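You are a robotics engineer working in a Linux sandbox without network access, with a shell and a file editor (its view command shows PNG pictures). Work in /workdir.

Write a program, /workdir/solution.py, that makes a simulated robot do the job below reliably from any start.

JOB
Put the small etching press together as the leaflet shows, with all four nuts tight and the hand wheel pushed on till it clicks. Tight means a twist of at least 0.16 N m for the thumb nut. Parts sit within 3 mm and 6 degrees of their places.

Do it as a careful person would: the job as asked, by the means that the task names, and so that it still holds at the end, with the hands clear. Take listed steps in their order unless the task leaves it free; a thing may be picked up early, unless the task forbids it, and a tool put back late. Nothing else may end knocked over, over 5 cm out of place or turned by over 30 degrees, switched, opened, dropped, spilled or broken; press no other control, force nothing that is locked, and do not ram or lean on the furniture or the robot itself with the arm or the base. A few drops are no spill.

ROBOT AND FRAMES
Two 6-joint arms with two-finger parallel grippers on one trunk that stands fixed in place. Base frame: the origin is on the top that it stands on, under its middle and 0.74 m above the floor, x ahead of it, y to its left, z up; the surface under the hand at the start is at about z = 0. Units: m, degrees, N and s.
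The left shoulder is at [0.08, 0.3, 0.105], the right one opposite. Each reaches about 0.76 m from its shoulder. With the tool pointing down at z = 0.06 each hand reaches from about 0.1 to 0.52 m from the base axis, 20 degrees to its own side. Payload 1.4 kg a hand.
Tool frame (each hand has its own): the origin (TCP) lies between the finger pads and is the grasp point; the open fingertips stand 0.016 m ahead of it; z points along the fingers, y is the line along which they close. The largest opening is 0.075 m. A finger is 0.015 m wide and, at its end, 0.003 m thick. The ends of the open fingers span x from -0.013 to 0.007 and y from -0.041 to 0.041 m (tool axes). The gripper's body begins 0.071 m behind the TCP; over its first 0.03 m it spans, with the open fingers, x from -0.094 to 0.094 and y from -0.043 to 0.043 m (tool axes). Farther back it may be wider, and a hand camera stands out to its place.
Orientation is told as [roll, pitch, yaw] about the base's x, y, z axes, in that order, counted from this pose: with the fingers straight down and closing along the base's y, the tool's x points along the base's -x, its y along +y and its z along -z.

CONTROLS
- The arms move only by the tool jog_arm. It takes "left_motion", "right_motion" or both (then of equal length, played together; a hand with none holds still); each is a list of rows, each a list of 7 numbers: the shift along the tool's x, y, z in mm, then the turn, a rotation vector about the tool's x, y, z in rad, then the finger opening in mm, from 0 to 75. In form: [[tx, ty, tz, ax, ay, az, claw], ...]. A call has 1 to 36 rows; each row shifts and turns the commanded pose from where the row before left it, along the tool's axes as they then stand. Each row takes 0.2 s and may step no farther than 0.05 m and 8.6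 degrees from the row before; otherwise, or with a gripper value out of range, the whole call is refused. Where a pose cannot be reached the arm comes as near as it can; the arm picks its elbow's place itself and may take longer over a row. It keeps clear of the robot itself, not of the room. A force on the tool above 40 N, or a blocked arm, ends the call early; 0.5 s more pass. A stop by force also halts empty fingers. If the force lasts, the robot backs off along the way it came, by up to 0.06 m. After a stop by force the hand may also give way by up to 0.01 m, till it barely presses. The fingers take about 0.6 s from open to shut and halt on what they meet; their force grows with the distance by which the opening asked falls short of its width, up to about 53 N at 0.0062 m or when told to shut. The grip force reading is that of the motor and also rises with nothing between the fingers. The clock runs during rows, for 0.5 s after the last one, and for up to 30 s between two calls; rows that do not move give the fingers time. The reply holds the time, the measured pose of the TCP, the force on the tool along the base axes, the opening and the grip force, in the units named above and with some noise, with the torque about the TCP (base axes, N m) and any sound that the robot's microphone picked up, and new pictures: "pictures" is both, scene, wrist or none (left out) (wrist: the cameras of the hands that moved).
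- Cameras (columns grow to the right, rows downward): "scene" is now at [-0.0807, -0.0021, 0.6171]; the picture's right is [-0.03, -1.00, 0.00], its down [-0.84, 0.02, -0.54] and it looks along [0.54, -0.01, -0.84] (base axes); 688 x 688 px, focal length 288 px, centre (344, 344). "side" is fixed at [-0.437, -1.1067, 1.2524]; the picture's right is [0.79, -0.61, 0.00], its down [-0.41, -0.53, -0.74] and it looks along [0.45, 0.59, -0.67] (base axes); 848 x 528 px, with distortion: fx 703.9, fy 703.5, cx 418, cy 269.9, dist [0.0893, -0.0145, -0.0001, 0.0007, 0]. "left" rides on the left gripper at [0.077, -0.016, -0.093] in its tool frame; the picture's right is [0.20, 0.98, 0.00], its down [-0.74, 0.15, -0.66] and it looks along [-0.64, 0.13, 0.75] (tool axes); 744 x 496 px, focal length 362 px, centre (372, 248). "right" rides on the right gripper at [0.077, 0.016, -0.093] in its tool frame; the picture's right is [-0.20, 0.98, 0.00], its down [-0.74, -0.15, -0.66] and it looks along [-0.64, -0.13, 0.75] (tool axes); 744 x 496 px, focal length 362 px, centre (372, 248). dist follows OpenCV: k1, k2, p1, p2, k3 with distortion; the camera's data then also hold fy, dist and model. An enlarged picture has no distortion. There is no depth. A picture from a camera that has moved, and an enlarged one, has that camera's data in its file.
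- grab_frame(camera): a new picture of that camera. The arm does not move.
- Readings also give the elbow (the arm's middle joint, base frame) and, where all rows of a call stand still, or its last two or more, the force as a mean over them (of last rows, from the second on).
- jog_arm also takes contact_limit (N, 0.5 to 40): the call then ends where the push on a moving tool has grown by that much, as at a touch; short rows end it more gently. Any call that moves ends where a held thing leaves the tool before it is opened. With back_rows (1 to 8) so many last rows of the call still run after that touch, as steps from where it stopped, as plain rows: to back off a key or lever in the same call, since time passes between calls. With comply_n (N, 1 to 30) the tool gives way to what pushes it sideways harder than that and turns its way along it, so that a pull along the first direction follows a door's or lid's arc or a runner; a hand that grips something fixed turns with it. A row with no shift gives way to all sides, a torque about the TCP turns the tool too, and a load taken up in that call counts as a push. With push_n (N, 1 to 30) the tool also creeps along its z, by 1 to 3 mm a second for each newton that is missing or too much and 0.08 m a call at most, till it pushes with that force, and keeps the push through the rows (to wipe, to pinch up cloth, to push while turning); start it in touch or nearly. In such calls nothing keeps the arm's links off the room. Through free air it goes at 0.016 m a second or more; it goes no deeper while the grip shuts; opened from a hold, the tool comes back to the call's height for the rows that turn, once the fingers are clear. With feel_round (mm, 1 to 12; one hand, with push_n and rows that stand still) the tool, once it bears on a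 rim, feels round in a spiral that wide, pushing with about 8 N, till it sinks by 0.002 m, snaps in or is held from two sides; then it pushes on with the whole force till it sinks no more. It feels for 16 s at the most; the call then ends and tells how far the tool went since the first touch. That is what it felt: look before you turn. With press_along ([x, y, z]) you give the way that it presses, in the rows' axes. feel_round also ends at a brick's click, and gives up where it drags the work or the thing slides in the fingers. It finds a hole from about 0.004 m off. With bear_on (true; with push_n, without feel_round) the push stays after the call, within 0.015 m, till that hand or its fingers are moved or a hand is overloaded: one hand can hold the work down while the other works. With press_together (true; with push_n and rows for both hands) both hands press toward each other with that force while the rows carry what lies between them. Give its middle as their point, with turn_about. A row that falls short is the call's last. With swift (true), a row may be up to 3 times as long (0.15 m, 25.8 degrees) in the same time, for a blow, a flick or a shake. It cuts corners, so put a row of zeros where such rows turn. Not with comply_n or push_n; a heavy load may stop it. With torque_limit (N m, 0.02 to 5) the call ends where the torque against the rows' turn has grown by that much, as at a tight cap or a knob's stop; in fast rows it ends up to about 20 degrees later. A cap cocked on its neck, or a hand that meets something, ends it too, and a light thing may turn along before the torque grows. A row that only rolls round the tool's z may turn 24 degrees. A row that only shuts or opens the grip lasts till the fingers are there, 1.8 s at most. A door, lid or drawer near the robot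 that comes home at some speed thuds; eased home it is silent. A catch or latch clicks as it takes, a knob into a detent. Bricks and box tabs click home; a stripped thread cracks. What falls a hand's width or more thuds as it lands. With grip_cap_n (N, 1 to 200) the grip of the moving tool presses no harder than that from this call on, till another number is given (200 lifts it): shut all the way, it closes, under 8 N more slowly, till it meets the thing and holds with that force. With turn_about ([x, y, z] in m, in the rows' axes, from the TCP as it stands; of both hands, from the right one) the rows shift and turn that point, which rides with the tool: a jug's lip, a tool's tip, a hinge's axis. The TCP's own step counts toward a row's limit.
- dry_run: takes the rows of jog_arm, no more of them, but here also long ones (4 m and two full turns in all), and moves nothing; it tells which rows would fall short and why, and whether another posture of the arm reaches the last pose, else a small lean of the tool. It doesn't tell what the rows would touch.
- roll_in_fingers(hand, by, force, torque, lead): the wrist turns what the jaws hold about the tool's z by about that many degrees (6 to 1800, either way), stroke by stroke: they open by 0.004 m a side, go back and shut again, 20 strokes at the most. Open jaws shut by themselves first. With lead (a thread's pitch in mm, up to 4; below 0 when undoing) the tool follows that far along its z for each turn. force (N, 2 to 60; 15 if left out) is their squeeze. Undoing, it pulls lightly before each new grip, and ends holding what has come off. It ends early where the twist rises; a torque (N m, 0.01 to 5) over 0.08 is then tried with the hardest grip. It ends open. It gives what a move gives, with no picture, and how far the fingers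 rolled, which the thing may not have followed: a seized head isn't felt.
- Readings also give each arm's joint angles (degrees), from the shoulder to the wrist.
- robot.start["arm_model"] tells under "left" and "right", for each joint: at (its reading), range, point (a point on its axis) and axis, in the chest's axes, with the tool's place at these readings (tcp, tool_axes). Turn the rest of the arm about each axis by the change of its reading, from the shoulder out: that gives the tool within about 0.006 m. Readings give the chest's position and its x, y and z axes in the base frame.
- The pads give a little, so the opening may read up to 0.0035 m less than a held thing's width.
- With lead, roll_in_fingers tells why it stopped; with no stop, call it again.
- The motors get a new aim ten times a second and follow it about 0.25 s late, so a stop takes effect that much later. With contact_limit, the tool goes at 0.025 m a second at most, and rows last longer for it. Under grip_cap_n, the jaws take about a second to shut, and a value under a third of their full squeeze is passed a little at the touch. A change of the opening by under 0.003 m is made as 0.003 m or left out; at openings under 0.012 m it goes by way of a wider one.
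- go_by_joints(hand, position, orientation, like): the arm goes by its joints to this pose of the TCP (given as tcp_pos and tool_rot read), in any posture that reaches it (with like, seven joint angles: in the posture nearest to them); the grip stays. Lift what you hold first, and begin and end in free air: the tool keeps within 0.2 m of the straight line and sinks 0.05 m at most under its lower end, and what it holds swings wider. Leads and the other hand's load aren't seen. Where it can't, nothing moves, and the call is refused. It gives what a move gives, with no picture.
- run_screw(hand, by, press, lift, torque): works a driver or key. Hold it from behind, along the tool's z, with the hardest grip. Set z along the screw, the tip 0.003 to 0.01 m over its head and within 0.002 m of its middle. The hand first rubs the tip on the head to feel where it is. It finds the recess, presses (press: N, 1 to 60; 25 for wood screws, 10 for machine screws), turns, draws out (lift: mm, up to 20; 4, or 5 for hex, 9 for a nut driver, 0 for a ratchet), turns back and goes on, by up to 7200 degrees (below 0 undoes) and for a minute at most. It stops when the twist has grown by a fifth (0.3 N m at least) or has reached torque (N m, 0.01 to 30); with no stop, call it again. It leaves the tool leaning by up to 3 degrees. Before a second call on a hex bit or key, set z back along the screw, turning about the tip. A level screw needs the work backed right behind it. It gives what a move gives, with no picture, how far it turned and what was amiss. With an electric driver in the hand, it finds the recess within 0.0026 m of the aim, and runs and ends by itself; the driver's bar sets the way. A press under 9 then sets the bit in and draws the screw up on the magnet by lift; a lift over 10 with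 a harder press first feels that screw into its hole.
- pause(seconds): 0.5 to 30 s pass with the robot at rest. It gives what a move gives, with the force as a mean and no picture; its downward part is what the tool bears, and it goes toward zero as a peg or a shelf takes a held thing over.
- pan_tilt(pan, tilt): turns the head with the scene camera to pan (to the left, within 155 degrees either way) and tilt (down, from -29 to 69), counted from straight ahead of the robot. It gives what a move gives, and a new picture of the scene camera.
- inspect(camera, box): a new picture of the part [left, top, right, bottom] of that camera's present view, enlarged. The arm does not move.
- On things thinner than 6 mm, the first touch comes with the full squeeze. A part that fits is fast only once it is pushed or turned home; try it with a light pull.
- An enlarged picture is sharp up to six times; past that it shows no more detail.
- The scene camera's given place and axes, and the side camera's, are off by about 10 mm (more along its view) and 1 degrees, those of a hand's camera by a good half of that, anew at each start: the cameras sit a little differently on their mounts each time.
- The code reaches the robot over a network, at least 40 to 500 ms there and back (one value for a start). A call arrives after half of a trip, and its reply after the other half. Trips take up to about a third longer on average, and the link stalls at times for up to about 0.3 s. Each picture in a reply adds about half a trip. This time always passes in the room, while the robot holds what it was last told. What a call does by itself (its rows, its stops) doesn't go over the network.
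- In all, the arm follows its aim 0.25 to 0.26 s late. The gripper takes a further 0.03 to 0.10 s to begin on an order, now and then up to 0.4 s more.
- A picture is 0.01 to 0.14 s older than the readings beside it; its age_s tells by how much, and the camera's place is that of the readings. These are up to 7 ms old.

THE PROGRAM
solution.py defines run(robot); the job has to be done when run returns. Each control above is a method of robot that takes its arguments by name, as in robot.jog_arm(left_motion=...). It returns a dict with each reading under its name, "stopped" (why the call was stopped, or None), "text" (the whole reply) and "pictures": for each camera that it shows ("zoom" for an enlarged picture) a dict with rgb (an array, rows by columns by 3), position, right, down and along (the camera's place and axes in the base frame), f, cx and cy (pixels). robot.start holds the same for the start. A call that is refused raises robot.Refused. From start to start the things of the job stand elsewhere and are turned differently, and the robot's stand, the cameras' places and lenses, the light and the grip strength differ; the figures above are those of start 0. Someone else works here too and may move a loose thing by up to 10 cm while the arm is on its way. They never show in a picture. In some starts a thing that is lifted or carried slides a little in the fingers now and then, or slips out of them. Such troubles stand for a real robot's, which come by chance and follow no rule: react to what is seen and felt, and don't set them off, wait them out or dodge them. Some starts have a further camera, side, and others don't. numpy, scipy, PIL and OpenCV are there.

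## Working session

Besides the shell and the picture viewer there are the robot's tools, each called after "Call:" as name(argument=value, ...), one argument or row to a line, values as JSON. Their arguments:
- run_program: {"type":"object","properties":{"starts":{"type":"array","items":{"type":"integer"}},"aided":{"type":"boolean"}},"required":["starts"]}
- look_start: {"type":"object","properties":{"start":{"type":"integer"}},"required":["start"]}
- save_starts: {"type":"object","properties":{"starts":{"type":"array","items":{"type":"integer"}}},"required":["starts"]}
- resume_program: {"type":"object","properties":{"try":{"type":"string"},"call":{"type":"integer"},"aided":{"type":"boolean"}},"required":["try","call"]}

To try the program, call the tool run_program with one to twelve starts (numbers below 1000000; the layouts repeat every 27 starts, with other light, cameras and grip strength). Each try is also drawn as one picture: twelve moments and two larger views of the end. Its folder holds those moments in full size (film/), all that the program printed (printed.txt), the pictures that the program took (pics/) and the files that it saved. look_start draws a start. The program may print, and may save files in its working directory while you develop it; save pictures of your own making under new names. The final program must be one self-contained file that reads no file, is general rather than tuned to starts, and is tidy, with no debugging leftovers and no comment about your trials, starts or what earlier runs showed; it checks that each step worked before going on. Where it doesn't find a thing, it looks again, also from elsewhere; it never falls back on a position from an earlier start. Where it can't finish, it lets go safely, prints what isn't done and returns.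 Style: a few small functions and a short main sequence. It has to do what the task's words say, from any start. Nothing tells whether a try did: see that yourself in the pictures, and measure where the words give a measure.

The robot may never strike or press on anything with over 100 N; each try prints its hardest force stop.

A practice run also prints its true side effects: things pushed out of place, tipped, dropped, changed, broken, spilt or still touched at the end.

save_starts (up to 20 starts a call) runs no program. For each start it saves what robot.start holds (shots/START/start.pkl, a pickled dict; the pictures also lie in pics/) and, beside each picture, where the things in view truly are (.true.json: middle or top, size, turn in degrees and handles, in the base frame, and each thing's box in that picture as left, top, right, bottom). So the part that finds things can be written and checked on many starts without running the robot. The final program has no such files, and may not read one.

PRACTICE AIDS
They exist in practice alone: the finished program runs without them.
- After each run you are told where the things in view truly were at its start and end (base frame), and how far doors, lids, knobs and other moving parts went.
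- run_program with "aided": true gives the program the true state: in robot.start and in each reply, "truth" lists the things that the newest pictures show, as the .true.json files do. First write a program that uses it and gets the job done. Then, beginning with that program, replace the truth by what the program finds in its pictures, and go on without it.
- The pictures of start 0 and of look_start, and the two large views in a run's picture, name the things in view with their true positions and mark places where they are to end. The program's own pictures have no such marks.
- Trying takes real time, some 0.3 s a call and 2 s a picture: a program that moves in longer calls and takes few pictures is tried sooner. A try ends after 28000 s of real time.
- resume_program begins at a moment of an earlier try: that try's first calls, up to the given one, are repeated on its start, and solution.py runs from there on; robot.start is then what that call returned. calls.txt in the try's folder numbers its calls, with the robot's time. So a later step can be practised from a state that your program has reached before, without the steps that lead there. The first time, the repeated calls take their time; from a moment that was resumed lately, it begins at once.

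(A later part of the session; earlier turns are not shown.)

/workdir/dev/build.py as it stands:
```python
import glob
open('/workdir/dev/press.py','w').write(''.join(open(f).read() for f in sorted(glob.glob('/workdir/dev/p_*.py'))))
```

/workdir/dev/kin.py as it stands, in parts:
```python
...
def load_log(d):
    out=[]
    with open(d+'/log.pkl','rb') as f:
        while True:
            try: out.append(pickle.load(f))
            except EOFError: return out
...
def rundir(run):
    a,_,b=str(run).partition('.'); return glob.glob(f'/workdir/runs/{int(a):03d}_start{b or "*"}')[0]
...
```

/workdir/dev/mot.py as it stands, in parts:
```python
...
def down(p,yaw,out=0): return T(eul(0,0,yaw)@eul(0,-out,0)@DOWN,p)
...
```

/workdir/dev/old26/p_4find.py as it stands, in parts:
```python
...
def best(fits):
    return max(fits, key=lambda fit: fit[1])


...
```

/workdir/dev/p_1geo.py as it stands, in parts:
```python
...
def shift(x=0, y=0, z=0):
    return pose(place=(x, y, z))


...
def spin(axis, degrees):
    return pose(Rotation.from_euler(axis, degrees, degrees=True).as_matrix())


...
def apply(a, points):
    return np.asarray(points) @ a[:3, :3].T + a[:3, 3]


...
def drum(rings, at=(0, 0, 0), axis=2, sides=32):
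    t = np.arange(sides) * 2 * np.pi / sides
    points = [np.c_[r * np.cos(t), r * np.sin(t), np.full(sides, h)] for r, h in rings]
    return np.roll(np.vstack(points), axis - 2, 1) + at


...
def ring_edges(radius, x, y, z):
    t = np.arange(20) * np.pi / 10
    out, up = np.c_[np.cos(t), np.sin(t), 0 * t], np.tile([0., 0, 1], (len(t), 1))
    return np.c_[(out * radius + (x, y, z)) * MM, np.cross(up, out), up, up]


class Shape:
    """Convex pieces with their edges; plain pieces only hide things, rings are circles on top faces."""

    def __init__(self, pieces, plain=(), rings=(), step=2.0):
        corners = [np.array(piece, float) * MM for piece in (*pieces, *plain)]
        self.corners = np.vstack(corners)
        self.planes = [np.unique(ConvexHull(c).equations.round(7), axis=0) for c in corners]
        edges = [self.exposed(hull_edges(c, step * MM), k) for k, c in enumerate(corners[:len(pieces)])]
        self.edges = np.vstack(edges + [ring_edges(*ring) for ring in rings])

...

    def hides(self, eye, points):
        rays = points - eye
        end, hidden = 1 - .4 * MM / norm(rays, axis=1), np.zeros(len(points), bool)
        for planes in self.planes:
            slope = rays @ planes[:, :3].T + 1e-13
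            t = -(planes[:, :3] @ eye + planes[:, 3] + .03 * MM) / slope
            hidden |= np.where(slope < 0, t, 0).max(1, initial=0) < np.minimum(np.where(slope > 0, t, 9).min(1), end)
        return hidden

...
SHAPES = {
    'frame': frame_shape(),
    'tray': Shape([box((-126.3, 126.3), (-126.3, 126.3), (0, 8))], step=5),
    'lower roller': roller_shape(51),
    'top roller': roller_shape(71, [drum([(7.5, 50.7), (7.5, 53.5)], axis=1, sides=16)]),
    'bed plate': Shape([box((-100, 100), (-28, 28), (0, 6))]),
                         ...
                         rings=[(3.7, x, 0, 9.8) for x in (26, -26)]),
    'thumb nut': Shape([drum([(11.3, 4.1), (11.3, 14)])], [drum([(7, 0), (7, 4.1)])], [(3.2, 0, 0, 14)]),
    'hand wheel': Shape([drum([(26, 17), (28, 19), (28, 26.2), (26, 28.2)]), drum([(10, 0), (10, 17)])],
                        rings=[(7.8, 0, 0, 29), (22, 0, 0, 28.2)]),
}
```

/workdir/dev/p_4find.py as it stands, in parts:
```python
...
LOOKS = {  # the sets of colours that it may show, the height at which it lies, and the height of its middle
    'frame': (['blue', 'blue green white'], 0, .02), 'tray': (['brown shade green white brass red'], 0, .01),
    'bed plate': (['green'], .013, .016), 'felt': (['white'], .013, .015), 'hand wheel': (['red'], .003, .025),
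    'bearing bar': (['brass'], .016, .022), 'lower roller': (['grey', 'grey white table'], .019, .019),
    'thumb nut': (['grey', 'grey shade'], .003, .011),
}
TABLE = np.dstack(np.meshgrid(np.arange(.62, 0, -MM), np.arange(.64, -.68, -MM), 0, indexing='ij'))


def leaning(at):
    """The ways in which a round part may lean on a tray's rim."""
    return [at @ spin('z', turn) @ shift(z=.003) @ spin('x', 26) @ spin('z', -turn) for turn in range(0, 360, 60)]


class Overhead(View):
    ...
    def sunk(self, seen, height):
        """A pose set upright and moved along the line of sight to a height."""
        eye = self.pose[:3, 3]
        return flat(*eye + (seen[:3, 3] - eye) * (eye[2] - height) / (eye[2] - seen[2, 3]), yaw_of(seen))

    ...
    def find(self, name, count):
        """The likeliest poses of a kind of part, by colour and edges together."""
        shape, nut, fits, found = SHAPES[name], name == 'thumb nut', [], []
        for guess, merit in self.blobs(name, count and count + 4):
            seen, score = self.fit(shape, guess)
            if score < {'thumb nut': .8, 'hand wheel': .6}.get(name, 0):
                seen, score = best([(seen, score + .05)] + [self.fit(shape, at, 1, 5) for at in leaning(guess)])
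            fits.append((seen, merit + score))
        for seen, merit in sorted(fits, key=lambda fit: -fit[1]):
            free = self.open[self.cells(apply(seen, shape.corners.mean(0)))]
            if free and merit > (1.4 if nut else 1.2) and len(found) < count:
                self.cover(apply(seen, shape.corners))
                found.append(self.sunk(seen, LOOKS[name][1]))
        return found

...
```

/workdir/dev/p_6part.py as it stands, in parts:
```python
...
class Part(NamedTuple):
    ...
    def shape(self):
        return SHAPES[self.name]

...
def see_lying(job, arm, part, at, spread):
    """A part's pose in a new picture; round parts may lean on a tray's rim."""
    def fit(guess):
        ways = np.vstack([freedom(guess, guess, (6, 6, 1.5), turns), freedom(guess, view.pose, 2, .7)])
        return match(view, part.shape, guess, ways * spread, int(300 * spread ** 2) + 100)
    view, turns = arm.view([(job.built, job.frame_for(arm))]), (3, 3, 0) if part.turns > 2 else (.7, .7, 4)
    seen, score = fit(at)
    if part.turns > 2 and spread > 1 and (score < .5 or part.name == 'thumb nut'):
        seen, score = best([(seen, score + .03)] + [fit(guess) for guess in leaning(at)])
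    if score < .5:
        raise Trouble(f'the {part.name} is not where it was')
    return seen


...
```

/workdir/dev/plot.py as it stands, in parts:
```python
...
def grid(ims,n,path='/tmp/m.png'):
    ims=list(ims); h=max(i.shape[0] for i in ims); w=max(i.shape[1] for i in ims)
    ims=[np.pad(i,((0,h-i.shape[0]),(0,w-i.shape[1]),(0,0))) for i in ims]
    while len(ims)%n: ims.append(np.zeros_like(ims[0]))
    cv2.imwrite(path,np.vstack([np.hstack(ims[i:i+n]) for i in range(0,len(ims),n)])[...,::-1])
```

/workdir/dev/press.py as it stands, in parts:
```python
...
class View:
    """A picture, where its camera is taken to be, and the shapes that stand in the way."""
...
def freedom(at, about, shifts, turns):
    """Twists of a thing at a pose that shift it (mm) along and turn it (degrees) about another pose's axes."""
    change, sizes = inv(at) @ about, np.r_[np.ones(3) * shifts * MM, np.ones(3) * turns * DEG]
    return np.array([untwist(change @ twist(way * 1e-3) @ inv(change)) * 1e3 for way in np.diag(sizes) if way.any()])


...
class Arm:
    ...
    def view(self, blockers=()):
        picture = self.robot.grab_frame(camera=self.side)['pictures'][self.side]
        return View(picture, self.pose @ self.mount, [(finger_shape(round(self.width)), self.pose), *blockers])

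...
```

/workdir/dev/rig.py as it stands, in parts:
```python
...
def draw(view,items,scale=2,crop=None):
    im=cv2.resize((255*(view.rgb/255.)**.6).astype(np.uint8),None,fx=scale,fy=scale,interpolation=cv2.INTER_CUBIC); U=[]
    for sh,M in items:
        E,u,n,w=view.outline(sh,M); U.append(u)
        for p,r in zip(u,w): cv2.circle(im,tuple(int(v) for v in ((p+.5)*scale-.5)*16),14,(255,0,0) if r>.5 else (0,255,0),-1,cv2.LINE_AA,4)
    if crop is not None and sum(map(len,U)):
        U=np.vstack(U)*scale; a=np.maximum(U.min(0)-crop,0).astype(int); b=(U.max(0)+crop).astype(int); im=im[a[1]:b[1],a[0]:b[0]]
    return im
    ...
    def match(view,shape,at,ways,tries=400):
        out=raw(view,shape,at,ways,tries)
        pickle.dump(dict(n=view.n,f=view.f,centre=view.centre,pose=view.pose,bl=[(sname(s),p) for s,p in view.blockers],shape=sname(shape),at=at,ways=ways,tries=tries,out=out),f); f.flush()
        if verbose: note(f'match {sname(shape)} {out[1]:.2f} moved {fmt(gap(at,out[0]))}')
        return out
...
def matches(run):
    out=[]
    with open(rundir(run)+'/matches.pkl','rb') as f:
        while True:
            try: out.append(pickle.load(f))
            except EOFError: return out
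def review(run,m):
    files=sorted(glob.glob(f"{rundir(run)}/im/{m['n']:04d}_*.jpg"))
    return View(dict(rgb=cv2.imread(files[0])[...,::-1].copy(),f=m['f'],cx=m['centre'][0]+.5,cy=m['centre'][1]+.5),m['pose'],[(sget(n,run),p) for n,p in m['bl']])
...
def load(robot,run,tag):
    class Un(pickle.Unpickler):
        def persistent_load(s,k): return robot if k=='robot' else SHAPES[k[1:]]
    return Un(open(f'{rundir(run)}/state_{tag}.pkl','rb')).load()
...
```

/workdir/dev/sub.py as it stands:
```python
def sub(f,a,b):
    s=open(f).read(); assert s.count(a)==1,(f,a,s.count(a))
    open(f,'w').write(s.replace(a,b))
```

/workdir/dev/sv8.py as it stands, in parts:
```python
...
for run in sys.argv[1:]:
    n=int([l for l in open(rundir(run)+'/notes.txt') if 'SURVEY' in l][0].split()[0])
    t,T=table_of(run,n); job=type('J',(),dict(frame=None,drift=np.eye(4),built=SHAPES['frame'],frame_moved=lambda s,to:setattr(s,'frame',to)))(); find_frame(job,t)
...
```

View /workdir/runs/038_start50/film.png

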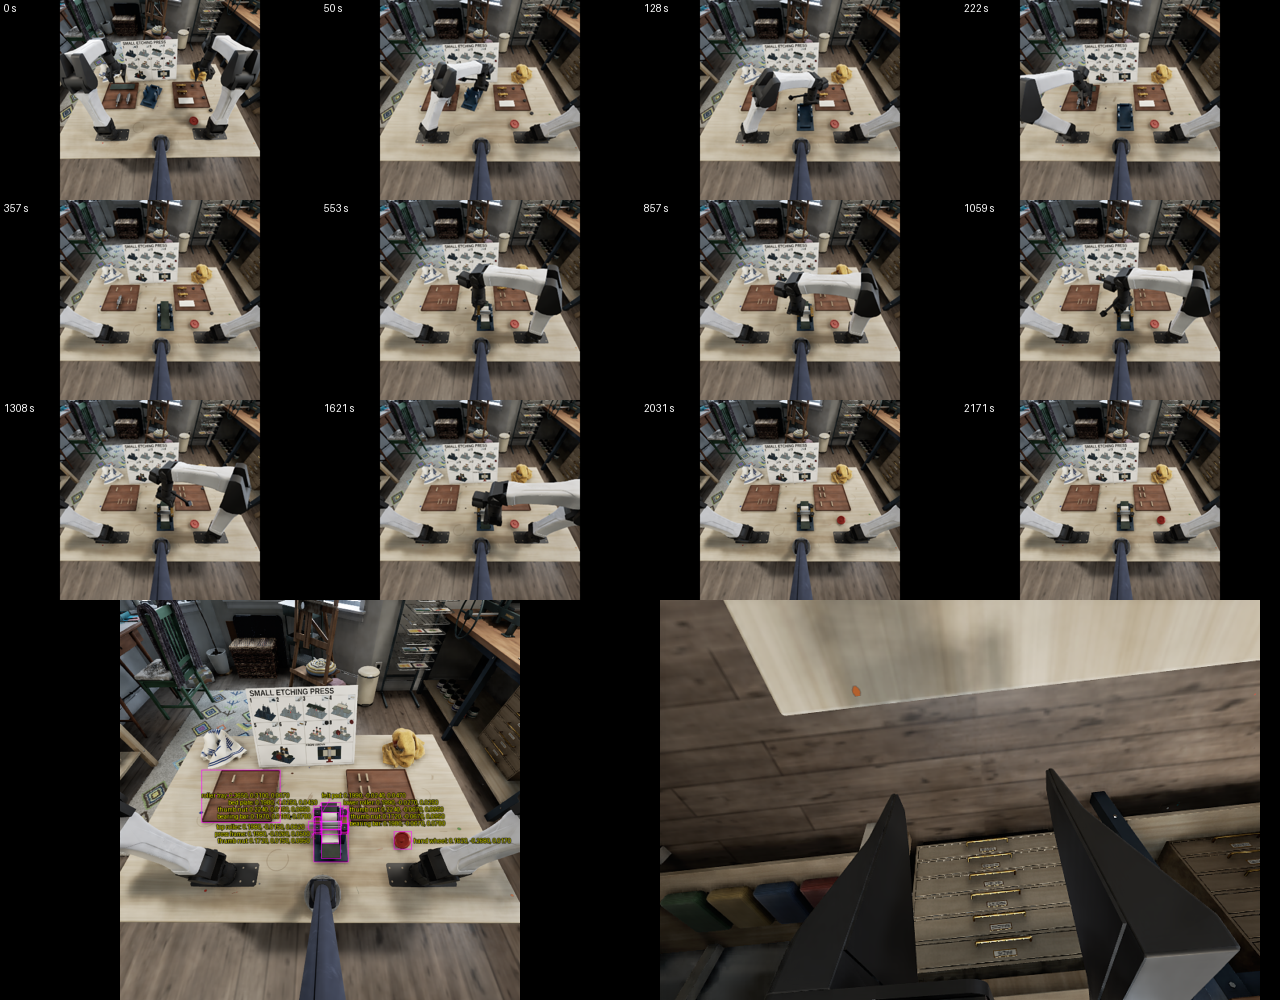

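```bash
cd /workdir; cp runs/038_start50/pics/{98[25]_right,99[789]_zoom,940_zoom}.* keep/38.50/; sed -n '975,1000p' runs/038_start50/calls.txt | tr '\n' '|'; ls runs/038_start50/pics | sort -n | tail -42 | grep png | tr '\n' ' '; python3 - <<'E'
import cv2,numpy as np,json
d='runs/038_start50/pics/'
a=[cv2.imread(d+f) for f in('982_right.png','985_right.png')]; b=[cv2.resize(cv2.imread(d+f),(744,744))[248:] for f in('940_zoom.png','999_zoom.png')]
cv2.imwrite('/tmp/m.png',np.vstack([np.hstack(a),np.hstack(b)]))
for f in('982_right','985_right'): print(json.load(open(d+f+'.json')))
E
```

```text
975 1955.6 s dry_run|976 1955.8 s dry_run|977 1956.1 s dry_run|978 1956.3 s dry_run|979 1956.6 s dry_run|980 1956.9 s dry_run|981 1957.1 s dry_run|982 1957.3 s dry_run|983 1957.6 s dry_run|984 1957.8 s dry_run|985 1965.9 s jog_arm|986 1967.2 s jog_arm|987 1968.4 s jog_arm|988 1969.5 s jog_arm|989 1970.9 s jog_arm|990 1972.0 s jog_arm|991 1973.2 s jog_arm|992 1974.1 s jog_arm|993 1975.1 s go_by_joints|994 1976.7 s jog_arm|995 1978.0 s jog_arm|996 1979.0 s go_by_joints|997 1986.6 s jog_arm|998 1987.8 s pan_tilt|999 1988.2 s inspect|1000 1988.6 s inspect|985_right.png 996_scene.png 997_zoom.png 998_zoom.png 999_zoom.png 1062_scene.png 1063_zoom.png 1064_zoom.png 1065_zoom.png 1127_scene.png 1128_zoom.png 1129_zoom.png 1130_zoom.png 1191_scene.png 1192_zoom.png 1193_zoom.png 1194_zoom.png 1256_scene.png 1257_zoom.png 1258_zoom.png 1259_zoom.png {'position': [0.0461, -0.223, 0.2033], 'right': [-0.0286, 0.9995, -0.0083], 'down': [0.774, 0.0275, 0.6326], 'along': [0.6326, 0.0117, -0.7744], 'f': 362.5, 'cx': 372.0, 'cy': 248.0, 'age_s': 0.035}
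{'position': [0.0614, -0.2189, 0.1572], 'right': [-0.0454, 0.999, 0.0027], 'down': [0.7779, 0.0337, 0.6275], 'along': [0.6267, 0.0306, -0.7786], 'f': 362.5, 'cx': 372.0, 'cy': 248.0, 'age_s': 0.024}
```

View /tmp/m.png

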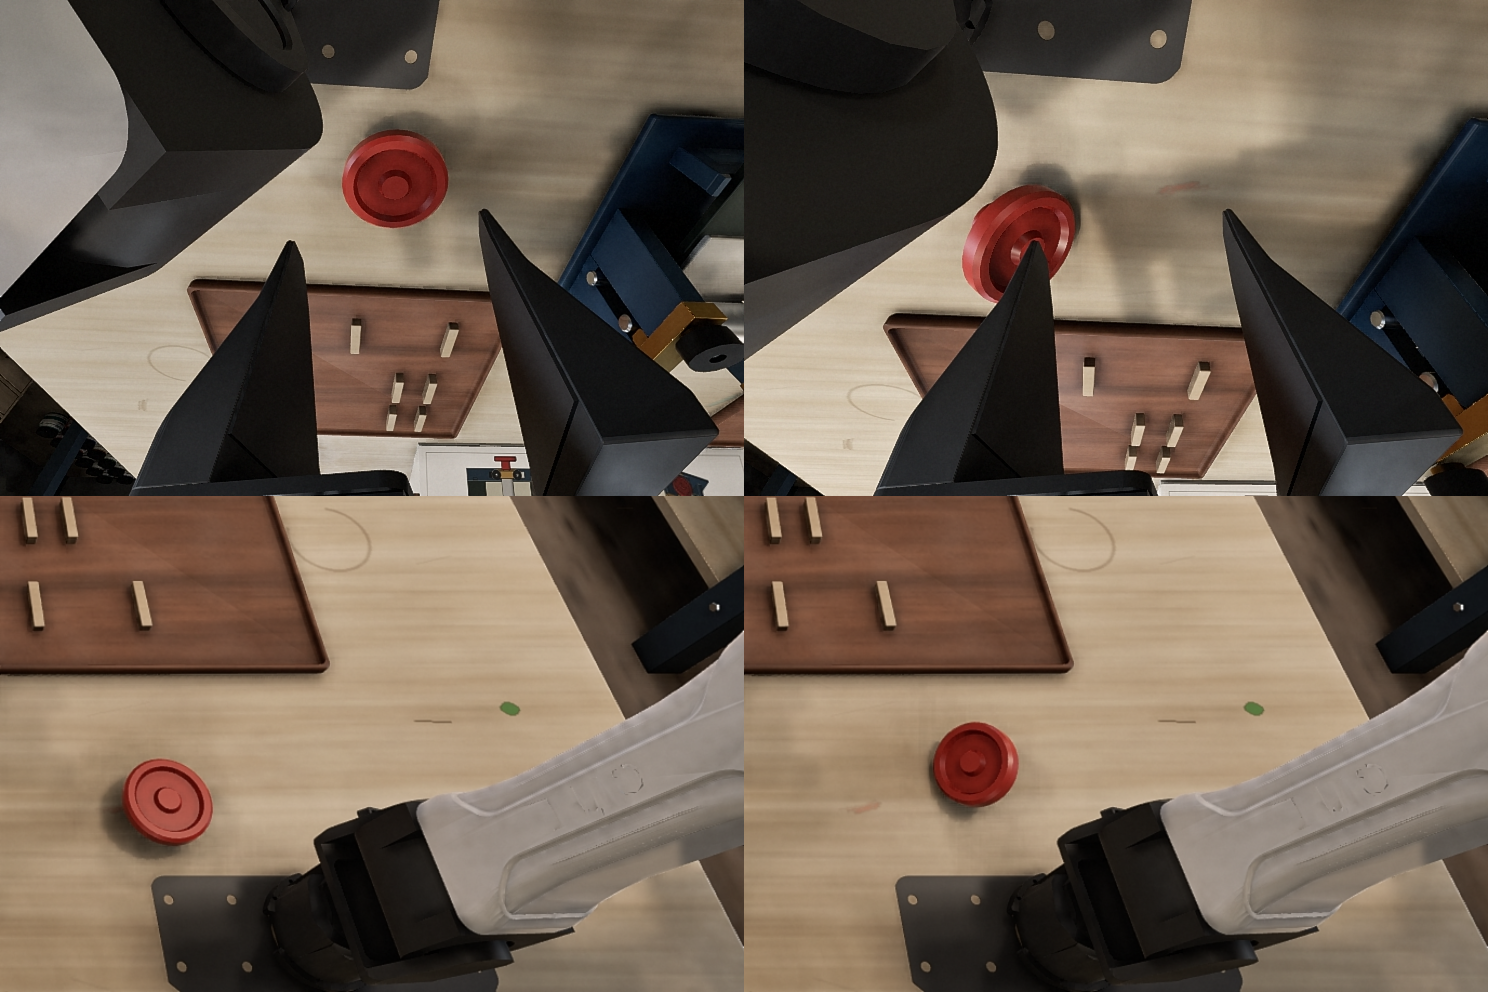

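```bash
cd /workdir/dev; grep -E "DROP (thumb|hand)|WRIST (thumb|hand)" ../runs/031_*/notes.txt | sed 's#../runs/031_start##; s#/notes.txt##' | awk '/DROP/{d=$0; next} {print d, "W@" $1}' | grep -v -E ", [0-9]\.0\)\]" | cut -c1-150
```

```text
90:134 DROP thumb nut False [214.0, -449.0] [([0.213, -0.454, 0.007], 104.0, 0)] W@90:137
90:164 DROP thumb nut True [429.0, -384.0] [([0.404, -0.296, 0.012], 0.0, 0)] W@90:167
90:194 DROP thumb nut False [434.0, -497.0] [([0.522, -0.55, 0.011], -119.0, 90)] W@90:197
91:140 DROP thumb nut True [397.0, -315.0] [([0.368, -0.282, 0.012], 176.0, 0), ([0.424, -0.24, 0.012], -149.0, 0)] W@91:143
93:112 DROP thumb nut False [321.0, -396.0] [([0.326, -0.404, 0.007], 63.0, 0)] W@93:115
93:165 DROP thumb nut True [444.0, -246.0] [([0.443, -0.246, 0.012], -45.0, 0)] W@93:168
93:193 DROP thumb nut False [458.0, -393.0] [([0.55, -0.437, 0.007], 85.0, 180)] W@93:196
93:275 DROP hand wheel True [209.0, -331.0] [([0.225, -0.319, 0.015], 62.0, 0)] W@93:278
94:108 DROP thumb nut True [416.0, -320.0] [([0.266, -0.088, 0.007], 49.0, 0)] W@94:111
94:161 DROP thumb nut True [422.0, -478.0] [([0.438, -0.313, 0.012], -112.0, 0)] W@94:164
94:190 DROP thumb nut True [468.0, -386.0] [([0.399, -0.253, 0.012], -98.0, 180)] W@94:193
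94:269 DROP hand wheel True [302.0, -383.0] [([0.302, -0.381, 0.02], -29.0, 0)] W@94:272
```

```bash
cd /workdir/dev; grep -E "DROP (thumb|hand)|WRIST (thumb|hand)" ../runs/031_*/notes.txt | sed 's#../runs/031_start##; s#/notes.txt##' | awk '/DROP/{d=$0; next} {print d, "W@" $1}' | grep -v -E ", 0\)\]" | cut -c1-150; python3 - <<'E'
from kin import *; import cv2, glob
from plot import grid
ims=[]
for run,n in(('31.90',197),('31.93',196),('31.94',193),('31.93',168)):
    im=cv2.imread(glob.glob(f'{rundir(run)}/im/{n:04d}_*.jpg')[0])[...,::-1]; im=(255*(im/255.)**.6).astype(np.uint8)[40:280,260:500]
    ims.append(cv2.resize(im,None,fx=2,fy=2,interpolation=cv2.INTER_CUBIC))
grid(ims,4)
E
```

```text
90:194 DROP thumb nut False [434.0, -497.0] [([0.522, -0.55, 0.011], -119.0, 90)] W@90:197
93:193 DROP thumb nut False [458.0, -393.0] [([0.55, -0.437, 0.007], 85.0, 180)] W@93:196
94:190 DROP thumb nut True [468.0, -386.0] [([0.399, -0.253, 0.012], -98.0, 180)] W@94:193
```

View /tmp/m.png

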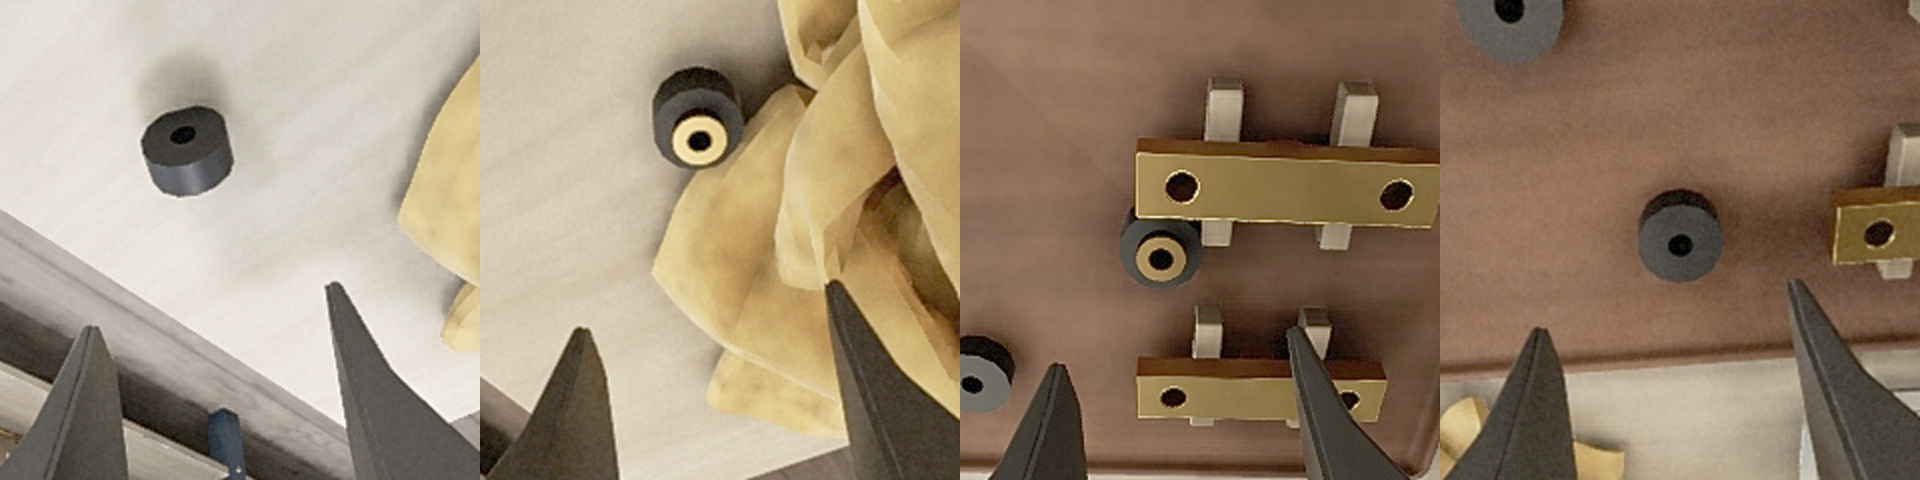

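```bash
cd /workdir/dev; mkdir -p old38; cp p_*.py old38/; python3 - <<'E'
from sub import sub
# models
sub('p_1geo.py',"""np.tile([0., 0, 1], (len(t), 1))""","""np.tile([0, 0, 1 if z else -1], (len(t), 1))""")
sub('p_1geo.py',"rings are circles on top faces.","rings are circles on top or at z = 0.")
sub('p_1geo.py',"""    'thumb nut': Shape([drum([(11.3, 4.1), (11.3, 14)])], [drum([(7, 0), (7, 4.1)])], [(3.2, 0, 0, 14)]),
""","""    'thumb nut': Shape([drum([(11.3, 4.1), (11.3, 14)]), drum([(7, 0), (7, 4.1)], sides=20)],
                       rings=[(3.2, 0, 0, 14), (3.2, 0, 0, 0)]),
""")
sub('p_1geo.py',"rings=[(7.8, 0, 0, 29), (22, 0, 0, 28.2)])","rings=[(7.8, 0, 0, 29), (22, 0, 0, 28.2), (5.1, 0, 0, 0)])")
sub('p_1geo.py',"""    def hides(self, eye, points):
""","""    def foot(self, at):
        \"\"\"The point under the shape's middle, as low as its lowest corner.\"\"\"
        corners = apply(at, self.corners)
        return np.r_[corners.mean(0)[:2], corners[:, 2].min()]

    def laid(self, turn, foot=(0, 0, 0)):
        return shift(*foot - self.foot(turn)) @ turn

    def hides(self, eye, points):
""")
sub('p_4find.py','''def leaning(at):
    """The ways in which a round part may lean on a tray's rim."""
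    return [at @ spin('z', turn) @ shift(z=.003) @ spin('x', 26) @ spin('z', -turn) for turn in range(0, 360, 60)]
''','''def ways_to_lie(shape, at):
    """How else a round part may lie there: upright, on a tray's rim, tipped over, on its side or upside down."""
    tilts = [(0, 0), (180, 0), *itertools.product((26, 46, 90), range(0, 360, 45))]
    return [shape.laid(spin('z', turn) @ spin('x', tilt) @ spin('z', -turn), shape.foot(at)) for tilt, turn in tilts]
''')
sub('p_4find.py',"""            if score < {'thumb nut': .8, 'hand wheel': .6}.get(name, 0):
                seen, score = best([(seen, score + .05)] + [self.fit(shape, at, 1, 5) for at in leaning(guess)])
""","""            if score < {'thumb nut': .8, 'hand wheel': .7}.get(name, 0):
                seen, score = best([(seen, score + .05)] + [self.fit(shape, at, 1, 6) for at in ways_to_lie(shape, guess)])
""")
sub('p_4find.py',"""                found.append(self.sunk(seen, LOOKS[name][1]))
""","""                found.append(self.sunk(shape.laid(np.eye(4), shape.foot(seen)) if name in ROUND else seen, LOOKS[name][1]))
""")
sub('p_4find.py',"""TABLE = np""","""ROUND = {'thumb nut': .8, 'hand wheel': .7}  # a poorer fit than this may mean that it does not stand upright
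TABLE = np""")
sub('p_4find.py',"{'thumb nut': .8, 'hand wheel': .7}.get(name, 0)","ROUND.get(name, 0)")
sub('p_6part.py','''    """A part's pose in a new picture; round parts may lean on a tray's rim."""''','''    """A part's pose in a new picture; round parts may lie in any way."""''')
sub('p_6part.py',"""    if part.turns > 2 and spread > 1 and (score < .5 or part.name == 'thumb nut'):
        seen, score = best([(seen, score + .03)] + [fit(guess) for guess in leaning(at)])
""","""    if part.turns > 2 and spread > 1 and score < (.95 if part.name == 'thumb nut' else .7):
        seen, score = best([(seen, score + .03)] + [fit(guess) for guess in ways_to_lie(part.shape, at)])
""")
E
python3 build.py; cat > ly.py <<'E'
"""first looks at round parts with all the ways to lie: old result against new"""
from rig import *; from plot import grid
def look(view,name,at,spread=2.5):
    sh=SHAPES[name]
    def fit(g): return match(view,sh,g,np.vstack([freedom(g,g,(6,6,1.5),(3,3,0)),freedom(g,view.pose,2,.7)])*spread,int(300*spread**2)+100)
    return [fit(at)]+[fit(g) for g in ways_to_lie(sh,at)]
tilt=lambda a:round(np.degrees(np.arccos(np.clip(a[2,2],-1,1))))
def summary(F):
    c={}
    for s,sc in F: k=('up','rim','tip','side','flip')[np.searchsorted([12,36,68,135],tilt(s))]; c[k]=max(c.get(k,(0,0)),(round(sc,2),tilt(s)))
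    return ' '.join(f'{k} {v[0]:.2f}({v[1]})' for k,v in sorted(c.items(),key=lambda kv:-kv[1][0]))
if __name__=='__main__':
  for run in sys.argv[1:]:
    M=matches(run); seen=set()
    for m in M:
        if m['shape'] in ROUND and m['tries']==1975 and m['n'] not in seen:
            seen.add(m['n']); old=best([(x['out'][0],x['out'][1]+.03*(x is m)) for x in M if x['n']==m['n'] and x['shape']==m['shape']])
            t=time.process_time(); F=look(review(run,m),m['shape'],m['at'])
            print(run,m['n'],m['shape'][:5],f'old {old[1]:.2f}({tilt(old[0])}) first {F[0][1]:.2f} |',summary(F),f'{time.process_time()-t:.0f}s',flush=True)
E
cat > /tmp/t.py <<'E'
import sys; sys.path.insert(0,'/workdir/dev')
from ly import *; import json
ims=[]
for run,n,c in(('31.90',197,(.522,-.55,.003)),('31.93',196,(.55,-.437,.003)),('31.94',193,(.399,-.253,.003)),('31.93',168,(.443,-.246,.003))):
    r=[r for k,_,_,r in load_log(rundir(run)) if k==n][0]; p=dict(r['pictures']['right']); p['rgb']=cv2.imread(glob.glob(f'{rundir(run)}/im/{n:04d}_*.jpg')[0])[...,::-1].copy()
    v=View(p); F=look(v,'thumb nut',shift(*c)); print(summary(F)); ims.append(cv2.resize(draw(v,[(SHAPES['thumb nut'],best(F)[0])],4,40),(350,350)))
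p=json.load(open('/workdir/keep/38.50/985_right.json')); p['rgb']=cv2.imread('/workdir/keep/38.50/985_right.png')[...,::-1].copy()
v=View(p); F=look(v,'hand wheel',shift(.165,-.262,0)); print(summary(F)); ims.append(cv2.resize(draw(v,[(SHAPES['hand wheel'],best(F)[0])],4,40),(350,350)))
grid(ims,5)
E
export OMP_NUM_THREADS=1 OPENBLAS_NUM_THREADS=1; (python3 ly.py 37.25 37.22 > /tmp/a.txt 2>&1 & python3 /tmp/t.py; wait); cat /tmp/a.txt
```

```text
side 0.99(89) rim 0.81(20) tip 0.72(52) flip 0.61(170)
flip 0.99(177) rim 0.76(26) tip 0.76(41) up 0.70(4) side 0.68(83)
flip 0.90(177) rim 0.69(26) side 0.69(97) up 0.65(2) tip 0.61(45)
up 1.00(2) rim 0.81(26) tip 0.72(49) flip 0.71(169) side 0.61(83)
tip 0.80(49) side 0.46(98) flip 0.39(176) rim 0.39(21) up 0.37(1)
37.25 406 thumb old 1.02(1) first 0.99 | up 0.99(1) rim 0.74(19) flip 0.72(169) tip 0.54(54) side 0.52(89) 2s
37.25 535 thumb old 1.02(1) first 0.99 | up 1.00(1) rim 0.71(25) flip 0.69(170) tip 0.66(39) side 0.57(88) 2s
37.25 655 thumb old 1.02(2) first 0.99 | up 0.99(2) rim 0.69(27) tip 0.66(39) side 0.60(95) flip 0.59(178) 2s
37.25 780 thumb old 1.03(1) first 0.98 | up 0.99(1) tip 0.73(45) rim 0.71(34) flip 0.57(179) side 0.56(90) 2s
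37.25 914 hand  old 0.91(1) first 0.89 | up 0.89(1) rim 0.64(16) flip 0.60(170) tip 0.53(53) side 0.53(73) 4s
37.25 980 hand  old 0.44(35) first 0.39 | tip 0.80(48) side 0.55(98) rim 0.42(29) up 0.40(10) flip 0.34(174) 4s
37.25 1035 hand  old 0.55(42) first 0.40 | tip 0.90(49) side 0.69(96) rim 0.45(28) flip 0.40(161) 4s
37.25 1071 hand  old 0.85(2) first 0.82 | up 0.86(4) rim 0.79(17) flip 0.64(176) side 0.54(108) tip 0.23(68) 4s
37.22 452 thumb old 1.02(1) first 0.99 | up 0.99(5) flip 0.69(172) rim 0.66(27) tip 0.66(48) side 0.62(80) 2s
37.22 578 thumb old 1.03(1) first 1.00 | up 1.00(2) rim 0.82(13) flip 0.68(170) side 0.55(90) tip 0.51(39) 2s
37.22 698 thumb old 0.95(2) first 0.91 | up 0.93(2) rim 0.69(25) tip 0.69(52) flip 0.61(170) side 0.59(97) 2s
37.22 812 thumb old 1.00(9) first 0.96 | up 0.97(9) rim 0.70(21) tip 0.67(49) flip 0.65(170) side 0.50(92) 2s
37.22 952 hand  old 0.91(1) first 0.89 | up 0.90(1) flip 0.71(179) tip 0.60(68) rim 0.56(27) side 0.56(111) 4s
37.22 982 hand  old 0.89(2) first 0.86 | up 0.89(3) rim 0.81(17) flip 0.67(165) side 0.57(112) tip 0.37(65) 4s
```

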